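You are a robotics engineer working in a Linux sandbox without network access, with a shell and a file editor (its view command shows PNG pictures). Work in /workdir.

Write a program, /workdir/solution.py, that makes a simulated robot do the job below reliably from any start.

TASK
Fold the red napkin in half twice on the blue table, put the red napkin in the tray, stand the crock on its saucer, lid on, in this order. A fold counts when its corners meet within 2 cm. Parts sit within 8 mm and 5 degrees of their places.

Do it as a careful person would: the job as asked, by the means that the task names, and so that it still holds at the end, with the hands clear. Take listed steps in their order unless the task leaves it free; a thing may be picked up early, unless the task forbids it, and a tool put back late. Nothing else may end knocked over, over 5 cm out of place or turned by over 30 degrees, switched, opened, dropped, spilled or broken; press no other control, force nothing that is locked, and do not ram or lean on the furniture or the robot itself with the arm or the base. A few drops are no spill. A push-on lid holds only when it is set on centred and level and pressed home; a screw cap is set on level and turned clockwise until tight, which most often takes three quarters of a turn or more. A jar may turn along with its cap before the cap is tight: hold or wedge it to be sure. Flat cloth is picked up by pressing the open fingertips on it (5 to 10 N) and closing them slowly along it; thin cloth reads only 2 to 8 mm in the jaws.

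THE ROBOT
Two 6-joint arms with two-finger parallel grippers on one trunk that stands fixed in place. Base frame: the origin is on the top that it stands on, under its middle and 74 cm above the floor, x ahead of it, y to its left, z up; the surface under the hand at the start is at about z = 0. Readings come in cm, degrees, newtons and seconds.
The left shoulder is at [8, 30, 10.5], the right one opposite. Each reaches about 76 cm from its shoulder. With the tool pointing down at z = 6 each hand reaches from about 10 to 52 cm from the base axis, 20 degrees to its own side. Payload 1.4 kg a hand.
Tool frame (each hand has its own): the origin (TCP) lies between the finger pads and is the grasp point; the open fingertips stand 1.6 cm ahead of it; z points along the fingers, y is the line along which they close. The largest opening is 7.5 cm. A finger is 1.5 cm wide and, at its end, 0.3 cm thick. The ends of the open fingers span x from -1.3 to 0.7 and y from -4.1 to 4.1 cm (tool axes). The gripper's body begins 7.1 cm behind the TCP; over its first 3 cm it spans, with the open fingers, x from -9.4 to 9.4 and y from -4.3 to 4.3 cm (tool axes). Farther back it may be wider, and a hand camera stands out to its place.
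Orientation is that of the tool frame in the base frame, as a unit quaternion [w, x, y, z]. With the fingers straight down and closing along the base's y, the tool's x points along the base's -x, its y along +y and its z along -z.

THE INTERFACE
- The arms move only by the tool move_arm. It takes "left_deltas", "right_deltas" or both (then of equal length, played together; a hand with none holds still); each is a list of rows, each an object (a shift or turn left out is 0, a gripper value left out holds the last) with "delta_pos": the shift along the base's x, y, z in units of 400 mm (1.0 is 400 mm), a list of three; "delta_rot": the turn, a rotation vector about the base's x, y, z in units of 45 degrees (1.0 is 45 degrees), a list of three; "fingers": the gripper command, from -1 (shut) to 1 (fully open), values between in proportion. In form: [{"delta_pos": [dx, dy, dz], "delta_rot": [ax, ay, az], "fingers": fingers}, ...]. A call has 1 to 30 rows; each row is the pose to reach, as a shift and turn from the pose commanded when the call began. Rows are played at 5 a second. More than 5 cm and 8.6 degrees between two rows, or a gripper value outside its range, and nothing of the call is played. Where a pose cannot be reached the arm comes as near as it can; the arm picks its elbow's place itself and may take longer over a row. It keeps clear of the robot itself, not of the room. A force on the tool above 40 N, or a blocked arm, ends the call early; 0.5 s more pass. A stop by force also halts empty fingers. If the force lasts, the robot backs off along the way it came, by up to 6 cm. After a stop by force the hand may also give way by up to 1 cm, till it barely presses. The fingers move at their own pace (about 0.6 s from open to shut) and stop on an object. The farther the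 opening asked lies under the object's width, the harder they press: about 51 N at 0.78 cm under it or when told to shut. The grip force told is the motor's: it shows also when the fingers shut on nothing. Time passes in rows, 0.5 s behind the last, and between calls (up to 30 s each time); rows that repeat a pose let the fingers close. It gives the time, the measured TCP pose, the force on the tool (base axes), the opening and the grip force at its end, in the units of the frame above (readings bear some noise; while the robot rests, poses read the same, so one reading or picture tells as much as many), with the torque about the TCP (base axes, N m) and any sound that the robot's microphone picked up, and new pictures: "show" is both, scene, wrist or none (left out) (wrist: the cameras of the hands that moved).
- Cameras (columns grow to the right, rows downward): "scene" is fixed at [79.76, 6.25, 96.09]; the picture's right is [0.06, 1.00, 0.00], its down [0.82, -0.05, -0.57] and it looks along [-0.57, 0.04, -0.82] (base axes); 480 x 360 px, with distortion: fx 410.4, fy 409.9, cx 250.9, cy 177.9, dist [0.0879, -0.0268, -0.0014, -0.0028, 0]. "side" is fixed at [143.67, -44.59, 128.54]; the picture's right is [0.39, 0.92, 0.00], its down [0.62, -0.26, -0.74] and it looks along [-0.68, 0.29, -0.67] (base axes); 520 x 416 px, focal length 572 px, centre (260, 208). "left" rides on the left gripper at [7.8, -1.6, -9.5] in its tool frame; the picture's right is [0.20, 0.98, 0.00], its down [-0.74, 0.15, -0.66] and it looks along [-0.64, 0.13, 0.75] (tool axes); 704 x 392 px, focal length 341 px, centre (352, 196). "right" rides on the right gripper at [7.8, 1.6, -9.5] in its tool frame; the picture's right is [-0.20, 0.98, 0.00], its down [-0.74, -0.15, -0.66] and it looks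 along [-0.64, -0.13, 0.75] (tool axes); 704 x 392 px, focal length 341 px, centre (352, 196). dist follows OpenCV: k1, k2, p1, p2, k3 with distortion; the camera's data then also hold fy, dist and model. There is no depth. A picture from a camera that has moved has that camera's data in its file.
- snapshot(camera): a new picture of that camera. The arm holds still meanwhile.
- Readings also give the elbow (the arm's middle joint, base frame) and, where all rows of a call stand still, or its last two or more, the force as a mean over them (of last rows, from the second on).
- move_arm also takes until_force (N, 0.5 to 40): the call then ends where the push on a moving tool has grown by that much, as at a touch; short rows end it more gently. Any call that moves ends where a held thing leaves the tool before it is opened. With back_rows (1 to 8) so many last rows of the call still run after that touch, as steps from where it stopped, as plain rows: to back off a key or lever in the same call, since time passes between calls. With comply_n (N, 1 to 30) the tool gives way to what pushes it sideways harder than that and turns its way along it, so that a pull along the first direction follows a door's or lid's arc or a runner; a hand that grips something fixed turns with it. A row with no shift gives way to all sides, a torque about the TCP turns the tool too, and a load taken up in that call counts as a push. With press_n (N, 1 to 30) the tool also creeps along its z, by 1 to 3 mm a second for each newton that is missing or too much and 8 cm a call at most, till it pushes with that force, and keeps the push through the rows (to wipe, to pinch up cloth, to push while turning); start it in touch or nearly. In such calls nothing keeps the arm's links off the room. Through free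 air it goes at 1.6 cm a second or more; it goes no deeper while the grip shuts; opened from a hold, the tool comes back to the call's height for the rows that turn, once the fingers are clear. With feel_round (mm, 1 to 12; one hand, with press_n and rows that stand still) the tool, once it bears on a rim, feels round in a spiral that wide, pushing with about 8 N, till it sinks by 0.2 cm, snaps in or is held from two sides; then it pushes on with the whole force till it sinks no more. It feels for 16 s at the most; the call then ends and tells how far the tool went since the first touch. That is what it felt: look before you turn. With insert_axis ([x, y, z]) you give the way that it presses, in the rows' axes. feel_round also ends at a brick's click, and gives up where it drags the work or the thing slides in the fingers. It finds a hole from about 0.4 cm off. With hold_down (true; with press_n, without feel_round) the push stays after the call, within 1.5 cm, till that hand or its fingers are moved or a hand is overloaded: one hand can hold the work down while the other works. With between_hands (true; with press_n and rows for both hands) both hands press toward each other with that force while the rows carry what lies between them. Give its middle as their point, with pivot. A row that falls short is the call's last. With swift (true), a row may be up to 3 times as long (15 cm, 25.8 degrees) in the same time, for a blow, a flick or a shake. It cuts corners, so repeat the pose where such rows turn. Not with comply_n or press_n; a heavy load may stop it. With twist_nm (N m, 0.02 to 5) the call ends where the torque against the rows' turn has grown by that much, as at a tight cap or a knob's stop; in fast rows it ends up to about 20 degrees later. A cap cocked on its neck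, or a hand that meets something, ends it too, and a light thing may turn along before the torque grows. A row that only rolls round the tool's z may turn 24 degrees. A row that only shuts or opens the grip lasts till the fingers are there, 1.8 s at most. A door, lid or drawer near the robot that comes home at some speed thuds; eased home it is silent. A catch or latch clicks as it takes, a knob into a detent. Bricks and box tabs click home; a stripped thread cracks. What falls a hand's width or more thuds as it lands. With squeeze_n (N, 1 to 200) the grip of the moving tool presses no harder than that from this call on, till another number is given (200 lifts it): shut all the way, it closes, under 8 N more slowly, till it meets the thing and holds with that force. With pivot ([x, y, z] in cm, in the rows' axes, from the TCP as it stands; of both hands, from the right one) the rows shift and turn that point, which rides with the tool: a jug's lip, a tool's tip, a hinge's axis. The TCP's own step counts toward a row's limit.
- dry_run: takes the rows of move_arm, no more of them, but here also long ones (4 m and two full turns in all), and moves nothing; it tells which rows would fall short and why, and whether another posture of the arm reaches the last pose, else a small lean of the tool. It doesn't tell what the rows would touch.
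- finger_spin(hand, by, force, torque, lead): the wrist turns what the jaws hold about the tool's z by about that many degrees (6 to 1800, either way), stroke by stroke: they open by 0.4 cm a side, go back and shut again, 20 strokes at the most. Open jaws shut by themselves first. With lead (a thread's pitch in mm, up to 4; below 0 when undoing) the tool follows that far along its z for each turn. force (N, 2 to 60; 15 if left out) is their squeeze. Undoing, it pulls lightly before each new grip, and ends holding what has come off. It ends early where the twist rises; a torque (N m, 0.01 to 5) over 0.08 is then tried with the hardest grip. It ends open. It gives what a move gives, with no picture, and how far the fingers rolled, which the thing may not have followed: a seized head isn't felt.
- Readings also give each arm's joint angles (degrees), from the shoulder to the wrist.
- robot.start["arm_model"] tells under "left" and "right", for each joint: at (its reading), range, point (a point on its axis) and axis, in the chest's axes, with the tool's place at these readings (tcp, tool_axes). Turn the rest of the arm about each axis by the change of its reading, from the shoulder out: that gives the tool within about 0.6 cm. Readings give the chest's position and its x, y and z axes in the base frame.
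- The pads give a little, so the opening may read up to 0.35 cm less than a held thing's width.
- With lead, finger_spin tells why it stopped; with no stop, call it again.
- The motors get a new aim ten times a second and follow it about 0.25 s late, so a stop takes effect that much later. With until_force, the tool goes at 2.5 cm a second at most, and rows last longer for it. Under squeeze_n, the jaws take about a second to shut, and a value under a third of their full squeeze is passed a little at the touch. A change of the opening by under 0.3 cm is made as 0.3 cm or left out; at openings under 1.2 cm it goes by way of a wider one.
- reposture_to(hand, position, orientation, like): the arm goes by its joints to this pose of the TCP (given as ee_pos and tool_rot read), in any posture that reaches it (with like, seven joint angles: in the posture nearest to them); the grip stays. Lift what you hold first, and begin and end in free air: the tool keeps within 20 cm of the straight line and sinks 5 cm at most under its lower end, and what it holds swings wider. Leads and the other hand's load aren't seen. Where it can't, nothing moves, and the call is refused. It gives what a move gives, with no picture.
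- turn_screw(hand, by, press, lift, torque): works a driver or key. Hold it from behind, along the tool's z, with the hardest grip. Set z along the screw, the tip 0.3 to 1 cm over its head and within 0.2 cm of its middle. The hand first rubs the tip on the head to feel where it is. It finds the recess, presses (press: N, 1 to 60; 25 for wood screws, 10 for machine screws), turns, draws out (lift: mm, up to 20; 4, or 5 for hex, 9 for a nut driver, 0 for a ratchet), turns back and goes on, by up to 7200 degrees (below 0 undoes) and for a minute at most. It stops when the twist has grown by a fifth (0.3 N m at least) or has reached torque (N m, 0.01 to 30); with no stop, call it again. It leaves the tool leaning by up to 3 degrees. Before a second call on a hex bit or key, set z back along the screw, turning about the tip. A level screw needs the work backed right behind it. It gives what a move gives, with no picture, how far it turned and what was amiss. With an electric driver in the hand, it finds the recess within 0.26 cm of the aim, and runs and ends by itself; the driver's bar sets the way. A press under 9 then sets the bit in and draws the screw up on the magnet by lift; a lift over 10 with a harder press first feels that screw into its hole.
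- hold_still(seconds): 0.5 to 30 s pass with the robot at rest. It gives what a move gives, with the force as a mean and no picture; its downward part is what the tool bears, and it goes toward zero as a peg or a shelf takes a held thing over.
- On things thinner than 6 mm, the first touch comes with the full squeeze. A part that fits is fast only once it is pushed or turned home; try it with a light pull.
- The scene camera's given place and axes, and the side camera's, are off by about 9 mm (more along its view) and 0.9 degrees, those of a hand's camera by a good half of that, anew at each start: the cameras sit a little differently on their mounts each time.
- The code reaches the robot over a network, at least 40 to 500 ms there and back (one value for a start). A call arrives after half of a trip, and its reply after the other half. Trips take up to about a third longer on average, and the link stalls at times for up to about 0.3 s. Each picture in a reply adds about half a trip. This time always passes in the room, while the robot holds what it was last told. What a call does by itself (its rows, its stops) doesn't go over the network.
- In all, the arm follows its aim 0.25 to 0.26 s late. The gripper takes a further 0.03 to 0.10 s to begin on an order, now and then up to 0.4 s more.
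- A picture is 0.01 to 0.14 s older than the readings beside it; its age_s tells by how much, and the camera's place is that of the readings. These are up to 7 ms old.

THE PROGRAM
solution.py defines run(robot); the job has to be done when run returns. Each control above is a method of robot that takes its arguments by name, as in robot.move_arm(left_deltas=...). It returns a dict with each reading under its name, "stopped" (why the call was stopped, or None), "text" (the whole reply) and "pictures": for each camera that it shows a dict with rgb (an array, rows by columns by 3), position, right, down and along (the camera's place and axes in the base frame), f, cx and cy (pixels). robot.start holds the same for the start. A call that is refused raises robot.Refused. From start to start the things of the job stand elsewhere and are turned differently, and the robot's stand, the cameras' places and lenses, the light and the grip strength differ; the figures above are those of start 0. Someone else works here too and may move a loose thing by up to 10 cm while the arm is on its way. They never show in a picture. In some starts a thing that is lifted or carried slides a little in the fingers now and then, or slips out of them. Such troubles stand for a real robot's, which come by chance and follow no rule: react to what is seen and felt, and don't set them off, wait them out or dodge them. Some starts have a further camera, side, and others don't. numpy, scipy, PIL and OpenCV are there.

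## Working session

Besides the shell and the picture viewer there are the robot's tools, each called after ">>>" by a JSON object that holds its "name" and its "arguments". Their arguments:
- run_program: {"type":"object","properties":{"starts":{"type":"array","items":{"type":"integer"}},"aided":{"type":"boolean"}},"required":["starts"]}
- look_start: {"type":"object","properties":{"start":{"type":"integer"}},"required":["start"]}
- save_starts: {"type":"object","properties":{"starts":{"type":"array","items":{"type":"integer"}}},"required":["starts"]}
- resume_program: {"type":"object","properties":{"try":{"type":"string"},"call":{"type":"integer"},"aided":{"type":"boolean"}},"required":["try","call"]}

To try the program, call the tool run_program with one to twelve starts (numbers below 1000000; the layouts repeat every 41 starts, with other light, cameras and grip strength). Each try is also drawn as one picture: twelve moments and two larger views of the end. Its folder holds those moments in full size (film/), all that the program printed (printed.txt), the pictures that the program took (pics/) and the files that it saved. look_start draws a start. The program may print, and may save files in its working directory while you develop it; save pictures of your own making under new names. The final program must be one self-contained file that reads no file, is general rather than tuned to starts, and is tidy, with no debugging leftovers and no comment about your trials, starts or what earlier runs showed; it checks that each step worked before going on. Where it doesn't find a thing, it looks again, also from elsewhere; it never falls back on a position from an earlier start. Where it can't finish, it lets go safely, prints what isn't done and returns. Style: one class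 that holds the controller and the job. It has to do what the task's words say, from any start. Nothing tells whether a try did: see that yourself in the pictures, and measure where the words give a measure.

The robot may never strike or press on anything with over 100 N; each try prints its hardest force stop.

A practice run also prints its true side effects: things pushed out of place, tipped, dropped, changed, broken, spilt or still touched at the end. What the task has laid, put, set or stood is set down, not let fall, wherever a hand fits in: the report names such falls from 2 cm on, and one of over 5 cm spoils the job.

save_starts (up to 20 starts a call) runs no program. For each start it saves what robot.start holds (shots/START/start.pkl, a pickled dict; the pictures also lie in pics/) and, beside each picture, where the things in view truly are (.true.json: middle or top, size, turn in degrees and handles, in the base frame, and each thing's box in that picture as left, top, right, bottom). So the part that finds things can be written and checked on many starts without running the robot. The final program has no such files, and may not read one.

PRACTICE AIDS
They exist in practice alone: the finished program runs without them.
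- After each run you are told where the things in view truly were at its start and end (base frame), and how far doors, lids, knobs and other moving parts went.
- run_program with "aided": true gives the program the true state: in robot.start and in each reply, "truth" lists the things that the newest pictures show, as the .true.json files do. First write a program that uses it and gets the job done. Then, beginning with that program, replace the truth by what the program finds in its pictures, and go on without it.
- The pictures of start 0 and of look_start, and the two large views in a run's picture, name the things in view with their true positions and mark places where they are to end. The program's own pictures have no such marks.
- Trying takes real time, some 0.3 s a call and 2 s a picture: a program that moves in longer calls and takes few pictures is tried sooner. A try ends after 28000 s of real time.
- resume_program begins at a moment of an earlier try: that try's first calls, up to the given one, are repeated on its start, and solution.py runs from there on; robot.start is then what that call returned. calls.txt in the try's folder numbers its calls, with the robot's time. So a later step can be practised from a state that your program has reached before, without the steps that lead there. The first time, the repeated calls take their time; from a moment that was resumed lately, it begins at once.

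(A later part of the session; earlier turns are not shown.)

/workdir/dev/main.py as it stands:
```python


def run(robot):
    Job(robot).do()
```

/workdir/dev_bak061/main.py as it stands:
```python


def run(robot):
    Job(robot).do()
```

```bash
cd /workdir; wc -l dev/p*.py dev/main.py; cat dev/p1_geom.py dev/p2_vision.py dev/p3_cloth.py
```

```text
   135 dev/p1_geom.py
   245 dev/p2_vision.py
   242 dev/p3_cloth.py
   410 dev/p4_base.py
   491 dev/p5_spread.py
   200 dev/p6_fold.py
   155 dev/p7_crock.py
    37 dev/p8_job.py
     4 dev/main.py
  1919 total
import math
from collections import namedtuple

import cv2
import numpy as np
from scipy import ndimage, optimize, spatial
from scipy.spatial.transform import Rotation

HANDS = ("left", "right")
OTHER = {"left": "right", "right": "left"}
MIRROR = {"left": np.ones(6), "right": np.array([-1.0, 1, 1, 1, -1, -1])}
UP = np.array([0.0, 0.0, 1.0])
DOWN = np.diag([-1.0, 1.0, -1.0])
BASE = {"left": np.array([6.0, 30.0]), "right": np.array([6.0, -30.0])}
# Balls that cover the gripper, its camera and its fingers (tool frame: x, y, z, radius).
GRIPPER = np.array([[-4.4, 0, -16.6, 5.5], [-4.4, 0, -10, 5.5], [3, 0, -12, 3], [9, 0, -11.5, 3],
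                    [-2, 0, -4.5, 4.5], [0, 0, 0, 1.6]])
APART = 5.5  # least gap between the two arms
POLE = np.array([[0, 0, z, 5.0] for z in range(0, 80, 8)])


def vec(*a):
    return np.array(a, float)


def unit(v):
    v = np.asarray(v, float)
    return v / max(np.linalg.norm(v), 1e-9)


def turn(axis, degrees):
    return Rotation.from_rotvec(unit(axis) * math.radians(degrees)).as_matrix()


def rotvec(R):
    return Rotation.from_matrix(R).as_rotvec(degrees=True)


def from_quat(q):
    return Rotation.from_quat([q[1], q[2], q[3], q[0]]).as_matrix()


def to_quat(R):
    q = Rotation.from_matrix(R).as_quat()
    return [float(q[3]), float(q[0]), float(q[1]), float(q[2])]


def heading(v):
    return math.degrees(math.atan2(v[1], v[0]))


def toward(headings):
    return np.stack([np.cos(np.radians(headings)), np.sin(np.radians(headings))], -1)


def wrap(a, period=360.0):
    return (a + period / 2) % period - period / 2


def tool(yaw, lean=0.0):
    """Tool frame turned by yaw about the vertical, its fingers leaning toward that heading."""
    return turn(UP, yaw) @ turn((0, -1, 0), lean) @ DOWN


def dipped(R, low):
    """The tool tilted so that its finger toward a level vector is the lower one, by as many degrees as that is long."""
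    return turn(np.cross(UP, R[:, 1]), low[:2] @ R[:2, 1]) @ R


def aligned(x, z):
    """The tool frame with this x whose fingers point as nearly as can be along z."""
    x = unit(x)
    z = unit(z - (z @ x) * x)
    return np.column_stack([x, np.cross(z, x), z])


def joints(hand, p, R):
    """Base, shoulder, elbow, wrist pitch, wrist yaw and roll angles of a tool pose; out of reach, the arm is straight."""
    x, z = R[:, 0], R[:, 2]
    w = p - 4.4 * x - 16.63 * z
    az = math.atan2(w[1] - BASE[hand][1], w[0] - BASE[hand][0])
    rad, lat = vec(math.cos(az), math.sin(az), 0), vec(-math.sin(az), math.cos(az), 0)
    pitch = math.atan2(z @ rad, z[2]) % (2 * math.pi)
    r = math.hypot(*(w[:2] - BASE[hand])) - 2.0 - 7.4 * math.sin(pitch)
    h = w[2] - 10.5 - 7.4 * math.cos(pitch)
    bend = math.acos(max(-1.0, min(1.0, (r * r + h * h - 26.4 ** 2 - 25.22 ** 2) / (2 * 26.4 * 25.22))))
    shoulder = math.atan2(r, h) - math.atan2(25.22 * math.sin(bend), 26.4 + 25.22 * math.cos(bend))
    elbow = bend + math.radians(13.76)
    x0 = math.cos(pitch) * rad - math.sin(pitch) * UP
    roll = math.atan2(x @ np.cross(z, x0), x @ x0)
    return np.degrees([az, shoulder, elbow, pitch - shoulder - elbow, math.asin(np.clip(z @ lat, -1, 1)), roll])


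def forward(hand, q):
    """Tool pose at the angles that joints() gives."""
    az, shoulder, elbow, wrist, side, roll = np.radians(q)
    rad, lat = vec(math.cos(az), math.sin(az), 0), vec(-math.sin(az), math.cos(az), 0)
    link = lambda a: math.sin(a) * rad + math.cos(a) * UP
    pitch = shoulder + elbow + wrist
    w = vec(*BASE[hand], 10.5) + 2 * rad + 26.4 * link(shoulder)
    w = w + 25.22 * link(shoulder + elbow - math.radians(13.76)) + 7.4 * link(pitch)
    z = math.cos(side) * link(pitch) + math.sin(side) * lat
    x0 = link(pitch + math.pi / 2)
    x = math.cos(roll) * x0 + math.sin(roll) * np.cross(z, x0)
    return w + 4.4 * x + 16.63 * z, np.column_stack([x, np.cross(z, x), z])


def slack(q):
    """Degrees between joint angles and their nearest limit."""
    return min(140 - abs(q[0]), q[1] + 35, 112 - q[1], q[2] - 30, 170 - q[2],
               87 - abs(q[3]), 85 - abs(q[4]), 117 - abs(q[5]))


def body(hand, q):
    """The arm as balls: rows of x, y, z and radius."""
    az, shoulder, elbow = np.radians(q[:3])
    rad = vec(math.cos(az), math.sin(az), 0)
    link = lambda a: math.sin(a) * rad + math.cos(a) * UP
    s = vec(*BASE[hand], 10.5) + 2 * rad
    e = s + 26.4 * link(shoulder)
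    w = e + 25.22 * link(shoulder + elbow - math.radians(13.76))
    p, R = forward(hand, q)
    arm = [s, (s + e) / 2, e, (2 * e + w) / 3, (e + 2 * w) / 3, w]
    return np.vstack([np.c_[arm, np.full(6, 5.5)], np.c_[p + GRIPPER[:, :3] @ R.T, GRIPPER[:, 3]]])


def gap(a, b):
    """Least distance between two sets of balls."""
    return (np.linalg.norm(a[:, None, :3] - b[None, :, :3], axis=2) - a[:, None, 3] - b[None, :, 3]).min()


def unhindered(hand, q):
    """Whether the arm, in this posture, keeps off its own base and the robot's pole."""
    balls = body(hand, q)
    return gap(balls[7:], np.vstack([balls[:2], [*BASE[hand], 4, 5]])) > 0.6 and gap(balls[2:], POLE) > 3.5


# ---------------------------------------------------------------- cameras and colours

CAMERA_AT = {"left": vec(7.83, -1.6, -9.5), "right": vec(7.83, 1.6, -9.5)}
CAMERA_AXES = {"left": np.array([[0.203, 0.979, 0], [-0.739, 0.153, -0.656], [-0.642, 0.133, 0.755]]),
               "right": np.array([[-0.203, 0.979, 0], [-0.739, -0.153, -0.656], [-0.642, -0.133, 0.755]])}
HAND_LENS = {"f": 340.7, "fy": 340.7, "cx": 352.0, "cy": 196.0, "dist": None}
FINGER = np.array([[0.6, 0, 1.7], [0.6, 0.4, 1.7], [-0.7, 0, 1.7], [0.6, 2.9, -5.9], [0.6, 0, -7.1],
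                   [0.6, 2.9, -7.1], [-7, 0, -7.1], [-7, 2.9, -7.1]])


def project(view, points):
    """Pixels and depths of points."""
    d = (np.asarray(points, float) - view["at"]) @ view["axes"].T
    depth = d[..., 2]
    x, y = d[..., 0] / np.maximum(depth, 0.5), d[..., 1] / np.maximum(depth, 0.5)
    if view["dist"] is not None:
        k1, k2, p1, p2, k3 = view["dist"]
        r2 = np.minimum(x * x + y * y, 1.5)
        k = 1 + r2 * (k1 + r2 * (k2 + r2 * k3))
        x, y = x * k + 2 * p1 * x * y + p2 * (r2 + 2 * x * x), y * k + p1 * (r2 + 2 * y * y) + 2 * p2 * x * y
    return np.stack([view["cx"] + view["f"] * x, view["cy"] + view["fy"] * y], -1), depth


def sample(image, uv, fill=0):
    uv = np.clip(np.asarray(uv, np.float32) - 0.5, -9, 9999)
    if uv.ndim == 2:
        return sample(image, uv[None] + 0.5, fill)[0]
    return cv2.remap(image, uv[..., 0], uv[..., 1], cv2.INTER_LINEAR, borderValue=(fill,) * 4)


def plane(origin, step, shape, z):
    """Points of a level grid; rows run along x and columns along y."""
    i, j = np.indices(shape)
    return np.dstack([origin[0] + i * step, origin[1] + j * step, np.full(shape, float(z))])


def unhidden(at, axes, width, margin):
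    """Pixels of a hand camera (placed in the tool frame) that the fingers leave free."""
    free = np.ones((392, 704), np.uint8)
    for side in (-1, 1):
        uv = project(dict(HAND_LENS, at=at, axes=axes), (FINGER + [0, width / 2, 0]) * [1, side, 1])[0]
        cv2.fillConvexPoly(free, cv2.convexHull(uv.astype(np.int32)), 0)
    free[335:, 150:570] = 0
    return cv2.erode(free, np.ones((2 * margin + 1,) * 2, np.uint8))


def log_colours(rgb):
    """Log red/green, log blue/green and log brightness."""
    log = np.log(cv2.GaussianBlur(rgb.astype(np.float32), (0, 0), 0.6) + 4)
    return np.dstack([log[..., 0] - log[..., 1], log[..., 2] - log[..., 1], log[..., 1]])


def blueness(colour):
    return colour[..., 1] - colour[..., 0]


def bluest(colours):
    """The colour of the bluest large part of a picture."""
    coarse = colours[::3, ::3]
    lit = coarse[coarse[..., 2] >= min(4.0, np.median(coarse[..., 2]))]
    return np.median(lit[blueness(lit) > np.percentile(blueness(lit), 95) - 0.15], axis=0)


def step_up(x, lo, hi):
    return np.clip((x - lo) / (hi - lo), 0, 1)


def materials(t):
    """How much each pixel looks like each material, by its log colour less the table's."""
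    a, b, light = t[..., 0], t[..., 1], t[..., 2]
    redness, warmth = a + 1.3 * b, a - b
    lit = step_up(light, -1.5, -1.1)
    return {"table": step_up(-warmth, -0.22, -0.12) * step_up(light, -0.9, -0.6),
            "clay": step_up(a, 0.45, 0.58) * step_up(-b, 0.28, 0.38) * step_up(-redness, -0.45, -0.3) * lit,
            "rust": step_up(a, 0.32, 0.45) * step_up(-b, 0.15, 0.25) * step_up(-redness, -0.5, -0.35) * lit,
            "wood": step_up(-b, 0.3, 0.4) * step_up(a, 0.24, 0.3) * step_up(-a, -0.6, -0.5) * step_up(light, -0.8, -0.5),
            "cream": step_up(-b, 0.08, 0.15) * step_up(b, -0.42, -0.35) * step_up(-a, -0.36, -0.3) * step_up(light, -0.1, 0.15),
            "glaze": step_up(-b, 0.15, 0.22) * step_up(b, -0.48, -0.4) * step_up(-a, -0.42, -0.35) * lit,
            "red": step_up(redness, 0.25, 0.45) * step_up(a, 0.45, 0.6) * step_up(light + a, -1.1, -0.7)}


# ---------------------------------------------------------------- the tray and the crockery

SIZES = {"saucer": (7.0, 1.6), "lid": (5.4, 4.0), "crock": (5.3, 6.5)}  # radius and height
RIMS = {"saucer": (7.0, 1.5), "lid": (5.4, 1.2), "crock": (4.75, 6.5)}  # the same of the edge that is measured
# Of a grasp: how far aside and how high it lies, its depth past the TCP, the opening before and the least after it.
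GRASPS = {"crock": (5.0, 5.3, 0.3, 3.2, 0.1), "lid": (0.0, 3.4, 0.7, 5.0, 0.8)}
WELL, SEAT = 0.5, 5.7  # height of the crock's foot on the saucer, and of the lid's foot over the crock's
TRAY = (12.5, 2.0)  # mean half side and height of its rim
STUFF = {"saucer": "cream", "lid": "clay", "crock": "glaze", "tray": "wood"}  # what lies inside that edge
MAP_ORIGIN, MAP_STEP, MAP_SHAPE = (-12.0, -100.0), 0.5, (200, 400)


def ring(middle, radius, z=0.0):
    a = np.linspace(0, 2 * np.pi, 48, endpoint=False)
    return np.c_[middle[0] + radius * np.cos(a), middle[1] + radius * np.sin(a), np.full(48, z)]


def outline(name, place):
    """Points round a thing's rim; place is its foot's x, y and z or, of the tray, x, y, turn and excess length."""
    if name in RIMS:
        return ring(place, RIMS[name][0], place[2] + RIMS[name][1])
    s = np.linspace(-0.85, 0.85, 16)
    one = np.ones(16)
    rim = np.vstack([np.c_[one, s], np.c_[-s, one], np.c_[-one, -s], np.c_[s, -one]])
    rim = rim * (TRAY[0] + vec(1, -1) * place[3])
    return np.c_[rim, np.full(64, TRAY[1])] @ turn(UP, place[2]).T + vec(place[0], place[1], 0)


def overhead(view, kinds, z):
    """Material maps of a picture, drawn on the level at height z; zero where it shows nothing."""
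    points = plane(MAP_ORIGIN, MAP_STEP, MAP_SHAPE, z)
    uv, depth = project(view, points)
    steep = (view["at"][2] - z) / np.linalg.norm(points - view["at"], axis=2)
    seen = sample(view["free"].astype(np.float32), uv) * (depth > 3) * (steep > 0.35)
    return [(sample(view["is"][k], uv) * seen).astype(np.float32) for k in kinds]


def band(image, inner, outer):
    r = np.hypot(*(np.indices((41, 41)) - 20.0)) * MAP_STEP
    kernel = ((r >= inner) & (r <= outer)).astype(np.float32)
    return cv2.filter2D(image, -1, kernel / kernel.sum(), borderType=cv2.BORDER_CONSTANT)


def likeness(view, name):
    """Map of how well the picture shows the thing at each place, from 0 to 1."""
    if name == "crock":
        glaze, rust, table = overhead(view, ("glaze", "rust", "table"), 6.3)
        fit = np.clip(band(glaze - table - rust, 0, 4), 0, 1) * np.minimum(1, 3 * band(rust, 4.4, 6.2))
        return np.clip(fit, 0, 1) * np.clip(2.5 * band(table, 6.5, 8.5), 0, 1)
    if name == "napkin":
        red, table = overhead(view, ("red", "table"), 2)
        return np.clip(4 * band(red, 0, 6), 0, 1) * np.clip(1 - band(table, 0, 4), 0, 1)
    stuff, table = overhead(view, (STUFF[name], "table"), 1.5)
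    if name == "tray":
        return np.clip(band(stuff - 2 * table, 0, 10), 0, 1)
    r = RIMS[name][0]
    return np.clip(band(stuff - table, 0, r - 0.5), 0, 1) * np.clip(1.3 * band(table - stuff, r + 0.8, r + 2.5), 0, 1)


def spot(views, name, taken=()):
    """Where the pictures best agree on a thing, or None."""
    maps = [likeness(v, name) for v in views]
    xy = plane(MAP_ORIGIN, MAP_STEP, MAP_SHAPE, 0)[..., :2]
    total = cv2.GaussianBlur(sum(cv2.dilate(m, np.ones((7, 7))) ** 2 for m in maps), (0, 0), 3)
    for place, radius in taken:
        total[np.linalg.norm(xy - place[:2], axis=2) < radius] = 0
    peak = xy[np.unravel_index(total.argmax(), total.shape)]
    weight = sum(m ** 3 for m in maps) * (np.linalg.norm(xy - peak, axis=2) < (8 if name == "tray" else 4))
    if total.max() < 0.15 or weight.sum() <= 0:
        return None
    place = (xy * weight[..., None]).sum((0, 1)) / weight.sum()
    return tray_turn(views, place) if name == "tray" else vec(*place, 0)


def tray_turn(views, near):
    """The tray's middle and turn, from a rough middle."""
    evidence = sum(w - t for w, t in (overhead(v, ("wood", "table"), 1.5) for v in views))
    i, j = np.round((near - MAP_ORIGIN) / MAP_STEP).astype(int)
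    patch = np.tanh(np.pad(evidence, 50)[i:i + 101, j:j + 101])
    grid = (np.indices((69, 69)) - 34.0).transpose(1, 2, 0) * MAP_STEP
    best = (-np.inf,)
    for angle in range(-45, 45, 3):
        inside = np.abs(grid @ turn(UP, angle)[:2, :2]).max(2) < TRAY[0]
        fit = cv2.matchTemplate(patch, inside.astype(np.float32), cv2.TM_CCORR)
        shift = np.array(np.unravel_index(fit.argmax(), fit.shape)) - 16
        best = max(best, (fit.max(), *(MAP_ORIGIN + (np.array([i, j]) + shift) * MAP_STEP), angle))
    return vec(*best[1:], 0)


def rim_edges(view, name, place, reach):
    """Rim points that the picture shows: their indices, pixels and normals."""
    rim = outline(name, place)
    uv, depth = project(view, rim)
    along = project(view, rim + 0.01 * (np.roll(rim, -1, 0) - np.roll(rim, 1, 0)))[0] - uv
    if name == "tray":
        along = project(view, rim + 0.01 * np.repeat(rim[1::16] - rim[::16], 16, axis=0))[0] - uv
    normal = np.c_[-along[:, 1], along[:, 0]] / (np.linalg.norm(along, axis=1)[:, None] + 1e-9)
    offsets = np.arange(-reach - 4, reach + 4.1, 0.5)
    line = uv[:, None] + normal[:, None] * offsets[:, None]
    warm, free = sample(view["warm"], line), sample(view["free"], line)
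    stuff, table = sample(view["is"][STUFF[name]], line), sample(view["is"]["table"], line)
    inner = np.maximum(stuff[:, 2:-14], stuff[:, 5:-11])
    outer = np.maximum(table[:, 16:], warm[:, 16:] < -2)
    if name == "lid":
        outer = np.maximum(outer, sample(view["is"]["glaze"], line)[:, 16:])
    if name == "crock":
        warm, rust = -60 * sample(view["tints"][..., 0], line), sample(view["is"]["rust"], line)
        outer = np.maximum(rust[:, 10:-6], rust[:, 12:-4])
    drop = (warm[:, 6:-10] - warm[:, 10:-6]) * (inner > 0.4) * (outer > 0.4) * free[:, 16:] * free[:, :-16]
    rows = np.arange(len(rim))
    k = np.clip(drop.argmax(1), 1, drop.shape[1] - 2)
    a, m, b = drop[rows, k - 1], drop[rows, k], drop[rows, k + 1]
    found = uv + normal * (offsets[8 + k] + 0.5 * np.clip(0.5 * (a - b) / (a - 2 * m + b - 1e-6), -0.5, 0.5))[:, None]
    # On the near side the wall under the rim would be taken for it.
    outward = rim - vec(place[0], place[1], rim[0, 2])
    sight = view["at"] - rim
    facing = (outward * sight).sum(1) / np.linalg.norm(outward, axis=1) / sight[:, 2]
    limit = 0.3 if name == "tray" else 1.5
    good = (m > 7) & (depth > 4) & (facing < limit) & (sight[:, 2] > 0.4 * np.linalg.norm(sight, axis=1))
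    return rows[good], found[good], normal[good]


def measure(views, name, place):
    """A thing's place fitted to its rim in the pictures, from a rough one; None if it is not there."""
    place = np.array(place, float)
    free = 3 if name == "tray" else 2

    def misfit(x):
        rim = outline(name, np.r_[x, place[free:]])
        return np.concatenate([((project(v, rim[k])[0] - uv) * normal).sum(1) for v, k, uv, normal in seen])
    for reach in (22, 10, 5):
        seen = [(v, *rim_edges(v, name, place, reach)) for v in views]
        if sum(len(s[1]) for s in seen) < 12:
            return None
        fit = optimize.least_squares(misfit, place[:free], loss="cauchy", f_scale=reach / 4)
        place[:free] = fit.x
    snug = np.concatenate([s[1] for s in seen])[np.abs(fit.fun) < 2.5]
    return place if len(set(snug)) >= 14 else None


def fingertips(view):
    """Pixels of the two open fingertips in a hand picture, where they stand out."""
    grey = cv2.GaussianBlur(view["rgb"].max(2), (0, 0), 0.8).astype(np.float32)
    camera = dict(HAND_LENS, at=CAMERA_AT[view["name"]], axes=CAMERA_AXES[view["name"]])
    found = {}
    for side in (-1, 1):
        u, v = project(camera, tip_point(side, view["width"]))[0].astype(int)
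        patch = grey[v - 42:v + 75, u - 55:u + 55]
        dark = np.percentile(patch[-25:], 15)
        level = min(dark + 28, (dark + np.percentile(patch[:40], 30)) / 2)
        count, labels = cv2.connectedComponents((patch < level).astype(np.uint8))
        if not labels[-1].any() or level < dark + 14:
            continue
        rows, cols = np.nonzero(labels == np.bincount(labels[-1][labels[-1] > 0]).argmax())
        top = rows.min()
        if top > 2 and (rows == top + 6).sum() < 18 and 10 < (rows == top + 25).sum() < 42:
            found[side] = vec(cols[rows < top + 3].mean() + u - 54.5, top + v - 42)
    return found


def tip_point(side, width):
    return vec(0.5, side * (width / 2 + 0.22), 1.63)


# ---------------------------------------------------------------- the napkin

SIDE = 31.4
CELL, CELLS = 0.25, 320  # the grid on which the napkin is mapped
FAR, NEAR = (0, 3), (1, 2)  # the left and the right corner of a side
CHECK = 2.35  # from one stripe of its pattern to the next
HEMS = (-0.33, 0.88)  # how far the first stripe lies inside one edge, and inside the opposite one
NIP = 2.0  # how far inside its closed corner the quartered napkin is taken
Shape = namedtuple("Shape", "cells red rim area")  # the napkin as it lies, seen from above
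Grip = namedtuple("Grip", "point turn way")  # where and how the fingers are set down, and the way into the cloth


def depth_map(mask):
    """How far each point of the coarse map lies inside a region; negative outside."""
    return (cv2.distanceTransform(mask, cv2.DIST_L2, 3) - cv2.distanceTransform(1 - mask, cv2.DIST_L2, 3)) * MAP_STEP - 1


def table_top(views):
    """The coarse map of how far each point lies inside the blue table's edge."""
    votes = sum(overhead(v, ("table",), 0)[0] * (1 if v["name"] in HANDS else 0.2) for v in views)
    blue = cv2.morphologyEx((votes > 0.9).astype(np.uint8), cv2.MORPH_OPEN, np.ones((9, 9), np.uint8))
    count, labels, stats, _ = cv2.connectedComponentsWithStats(blue)
    cells = np.argwhere(labels == 1 + stats[1:, cv2.CC_STAT_AREA].argmax())[:, ::-1]
    top = cv2.fillConvexPoly(np.zeros_like(blue), cv2.convexHull(cells.astype(np.int32)), 1)
    return depth_map(cv2.erode(top, np.ones((1, 7), np.uint8)))


def distance_to(name, place, xy):
    """Level distance from points to a rigid thing; negative inside it."""
    if name in RIMS:
        return np.linalg.norm(xy - place[:2], axis=-1) - SIZES[name][0]
    local = np.abs((xy - place[:2]) @ turn(UP, place[2])[:2, :2]) - TRAY[0] - vec(1, -1) * place[3]
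    return np.linalg.norm(np.maximum(local, 0), axis=-1) + np.minimum(local.max(-1), 0)


def cloth_evidence(view, points, hidden):
    """For a grid of points: how well the picture shows them as napkin, how well as bare table, and how red."""
    uv, depth = project(view, points)
    sight = view["at"] - points
    far = np.linalg.norm(sight, axis=2)
    t = sample(view["tints"], uv)
    seen = (sample(view["free"], uv) > 0) & (depth > 3) & (sight[..., 2] > 0.45 * far)
    for x, y, z, radius in hidden:
        along = np.clip(((vec(x, y, z) - points) * sight).sum(2) / far ** 2, 0, 1)
        seen &= np.linalg.norm(points + along[..., None] * sight - vec(x, y, z), axis=2) > radius
    warmth = t[..., 0] - t[..., 1]
    red = (sample(view["is"]["red"], uv) > 0.5) & seen
    red = cv2.morphologyEx(red.astype(np.uint8), cv2.MORPH_OPEN, np.ones((2, 2), np.uint8))
    near_red = cv2.distanceTransform(1 - red, cv2.DIST_L2, 3) * CELL < 1.9
    cloth = seen & ((red > 0) | near_red & (warmth > 0.2) & (t[..., 1] > -0.29) & (t[..., 2] > -1.5))
    bare = seen & ~cloth & (t[..., 2] > -1.0)
    quality = view["f"] / far * (sight[..., 2] / far) ** 2
    return np.array([quality * cloth, quality * bare, t[..., 0]])


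def silhouette(cloth, bare):
    """Mask of the largest patch where the evidence speaks for the napkin."""
    square = np.ones((3, 3), np.uint8)
    mask = cv2.morphologyEx((cloth > bare).astype(np.uint8), cv2.MORPH_CLOSE, square)
    mask = cv2.morphologyEx(ndimage.binary_fill_holes(mask).astype(np.uint8), cv2.MORPH_OPEN, square)
    count, labels, stats, _ = cv2.connectedComponentsWithStats(cv2.dilate(mask, square))
    return mask * (labels == 1 + stats[1:, cv2.CC_STAT_AREA].argmax()) if count > 1 else mask


def shape_of(xy, mask, red):
    contours = cv2.findContours(mask, cv2.RETR_EXTERNAL, cv2.CHAIN_APPROX_NONE)[0]
    return Shape(xy[mask > 0], red[mask > 0], xy[0, 0] + CELL * np.vstack(contours)[:, 0, ::-1], mask.sum() * CELL ** 2)


def pointed(shape):
    """How far each point of the outline juts out: 0 on a straight edge and 1 at a square corner."""
    around = spatial.cKDTree(shape.cells).query_ball_point(shape.rim, 4.0, return_length=True) * CELL ** 2
    return np.clip(2 - around / (4 * math.pi), 0, 1)


def inward(shape, point):
    """The way from a point of the outline into the cloth."""
    return unit(shape.cells[np.linalg.norm(shape.cells - point, axis=1) < 5].mean(0) - point)


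def nearest(points, point):
    return points[np.linalg.norm(points - point, axis=1).argmin()]


def corners(shape, ahead):
    """Corners of the four straight sides that fit the outline: far left, near left, near right, far right."""
    rim = shape.rim
    box = cv2.boxPoints(cv2.minAreaRect(rim.astype(np.float32))).astype(float)
    for reach in (2.5, 1.2, 0.7):
        lines = []
        for a, b in zip(box, np.roll(box, -1, 0)):
            along = unit(b - a)
            s, off = (rim - a) @ along, (rim - a) @ (-along[1], along[0])
            used = (s > 1) & (s < np.linalg.norm(b - a) - 1) & (np.abs(off) < reach)
            if used.sum() > 12:
                fit = cv2.fitLine(rim[used].astype(np.float32), cv2.DIST_L1, 0, 0.01, 0.01)[:, 0].astype(float)
                if abs(fit[:2] @ along) > 0.95:
                    along, a = fit[:2], fit[2:]
            normal = vec(-along[1], along[0])
            normal *= np.sign(normal @ (a - box.mean(0)))
            lines.append([*normal, normal @ a + CELL / 2])
        lines = np.array(lines)
        box = np.array([np.linalg.lstsq(lines[[k - 1, k], :2], lines[[k - 1, k], 2], rcond=None)[0] for k in range(4)])
    box = box[np.argsort([heading(c - box.mean(0)) for c in box])]
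    return np.roll(box, -np.argmax([unit(box[k] - box[(k + 1) % 4]) @ ahead[:2] for k in range(4)]), 0)


def sides(box):
    """Lengths of the left, near, right and far side."""
    return np.linalg.norm(box - np.roll(box, -1, 0), axis=1)


def blunt(shape, box):
    """How far the cloth falls short of each corner."""
    return np.array([np.linalg.norm(nearest(shape.rim, c) - c) for c in box])


def ragged(rim, box):
    """How far points of the outline stray from the four sides."""
    polygon = box.astype(np.float32)
    return np.percentile([abs(cv2.pointPolygonTest(polygon, (float(x), float(y)), True)) for x, y in rim], 98)


def lies_open(shape, box):
    return np.abs(sides(box) - SIDE).max() < 1.5 and blunt(shape, box).max() < 2.6 and ragged(shape.rim, box) < 1.6


def hems(shape, square):
    """How far the pattern's first stripe lies inside the left, near, right and far edge of the flat napkin."""
    fit = []
    for ends in zip(square, np.roll(square, -1, 0)):
        inside = (shape.cells - ends[0]) @ square_to(ends, square.mean(0) - ends[0])[1]
        weight = np.maximum(1 - np.abs(inside - 1.2 - CHECK) / CHECK, 0)
        fit.append(weight * (shape.red - weight @ shape.red / weight.sum()) @ np.cos(2 * np.pi * (inside - HEMS[0]) / CHECK))
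    return np.array([HEMS[int(fit[k] < fit[k - 2])] for k in range(4)])


def top_corner(shape, corner, axes, hem):
    """The outermost place near a corner of the outline where the pattern runs as at a corner of the cloth; or None.

    The axes point along the two edges that meet there, and hem tells how far along each the first stripe lies.
    """
    def scan(image, kernel):
        return cv2.filter2D(image, -1, kernel.astype(np.float32), borderType=cv2.BORDER_CONSTANT)

    def mean(image):
        return ndimage.gaussian_filter(image * mask, 1.6 / CELL) / np.maximum(ndimage.gaussian_filter(mask, 1.6 / CELL), 1e-3)
    origin = nearest(shape.cells, corner) - 64 * CELL
    index = np.round((shape.cells - origin) / CELL).astype(int)
    used = (np.abs(index - 64) <= 64).all(1)
    mask, red = np.zeros((2, 129, 129), np.float32)
    mask[tuple(index[used].T)], red[tuple(index[used].T)] = 1, shape.red[used]
    red -= mean(red)
    red *= mask / np.sqrt(mean(red ** 2) + 1e-4)
    fits = []
    for angle in range(-28, 29, 4):
        uv = CELL * (np.indices((65, 65)).transpose(1, 2, 0) - 32) @ turn(UP, angle)[:2, :2] @ axes.T
        stripes = np.clip(2.2 * np.cos(2 * np.pi * (uv - hem) / CHECK), -1, 1)
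        checks = stripes.sum(2) + 0.35 * stripes.prod(2)
        bands = [((uv[..., e] - 0.15) // CHECK == row) & (np.abs(uv[..., 1 - e] - 1.5 - CHECK) < CHECK) for e in (0, 1) for row in (0, 1)]
        fits.append([scan(red, (checks - checks[band].mean()) * band / checks[band].std() / band.sum()) for band in bands])
        fits[-1].append(scan(1 - mask, (np.abs(uv - 3.15) < 2.85).all(2) * (uv.sum(2) > 2) * CELL ** 2))
    total = np.array(fits)[:, :4].mean(1)
    *bands, bare = np.take_along_axis(np.array(fits), total.argmax(0)[None, None], 0)[0]
    fit = np.min(bands, axis=0)
    peaks = (total.max(0) == ndimage.maximum_filter(total.max(0), 5)) & (fit > 0.45) & (bare < 0.5)
    found = (origin + CELL * np.argwhere(peaks) - corner) @ axes.T
    merit = np.where((np.abs(found - 2) < 5).all(1), np.minimum(fit[peaks], 0.68) - 0.055 * found.sum(1), 0)
    return found[merit.argmax()] if merit.max(initial=0) > 0.25 else None


def misfit(shape, box, k, hem):
    """How far apart the corners lie that should meet at corner k of the folded napkin; infinite if the top one is not seen."""
    top, lengths = top_corner(shape, box[k], corner_axes(box, k), hem), sides(box)
    if top is None:
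        return math.inf
    # Where the outline is too long for the folds, the top layer sticks out and hides the corners beneath.
    if lengths[1] > 0.75 * SIDE:
        hidden = 0, 1.6 * (lengths[min(k, 2)] - 15.8)
    else:
        hidden = 1.6 * (lengths[[1, 3]].mean() - 15.3), lengths[0] - 16
    return np.linalg.norm(np.maximum(np.abs(top - 0.2), hidden))


def drift(before, after, point):
    """How well the pattern round a point is found again in a later picture, and how far it has shifted."""
    def patch(view, half):
        return sample(view["is"]["red"].astype(np.float32), project(view, plane(point - half, 0.1, (20 * half + 1,) * 2, 0.3))[0])
    fit = cv2.matchTemplate(patch(after, 10), patch(before, 5), cv2.TM_CCOEFF_NORMED)
    shift = 0.1 * np.array(np.unravel_index(fit.argmax(), fit.shape)) - 5
    return fit.max() * (np.linalg.norm(shift) < 4.5), shift


def followed(before, after, points):
    """Where points of the cloth have got to between two pictures; None if none of them is found again."""
    found = [drift(before, after, p) for p in points]
    fit, shift = max(found, key=lambda f: f[0])
    return points + [s if f > 0.8 and np.linalg.norm(s - shift) < 2.2 else shift for f, s in found] if fit > 0.8 else None


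def bezier(points, count):
    s = np.linspace(0, 1, count)[:, None, None]
    return sum(math.comb(3, k) * s ** k * (1 - s) ** (3 - k) * p for k, p in enumerate(points))


def trailing(paths, way, length):
    """Which way a thing points that is drawn along these paths and trails so far behind."""
    ways = [np.broadcast_to(way, paths[0].shape)]
    for step in np.diff(paths, axis=0):
        ahead = length * ways[-1] + step
        ways.append(ahead / np.linalg.norm(ahead, axis=-1, keepdims=True))
    return np.array(ways)


def diagonal(box, k):
    """The way from a corner into the cloth."""
    return unit(unit(box[k - 1] - box[k]) + unit(box[(k + 1) % 4] - box[k]))


def corner_axes(box, k):
    """Two directions, square to each other, along the sides from corner k to corner 3 - k and to its other neighbour."""
    middle = diagonal(box, k)
    return np.array([unit(middle + unit(edge - (edge @ middle) * middle)) for edge in box[[3 - k, k ^ 1]] - box[k]])


def over_corner(box, k, angle=45):
    """The end of a stroke that passes over corner k at an angle to the side toward corner 3 - k, and the way into the cloth."""
    inner = toward(angle) @ corner_axes(box, k)
    return box[k] + 1.3 * (diagonal(box, k) - inner), inner


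def border(box):
    """Points along the four sides."""
    return np.linspace(box, np.roll(box, -1, 0), 8, endpoint=False).reshape(-1, 2)


def square_to(ends, way):
    """The direction of the side between two corners, and the one square to it that is nearest a way."""
    along = unit(ends[0] - ends[1])
    return np.array([along, unit(way - (way @ along) * along)])
```

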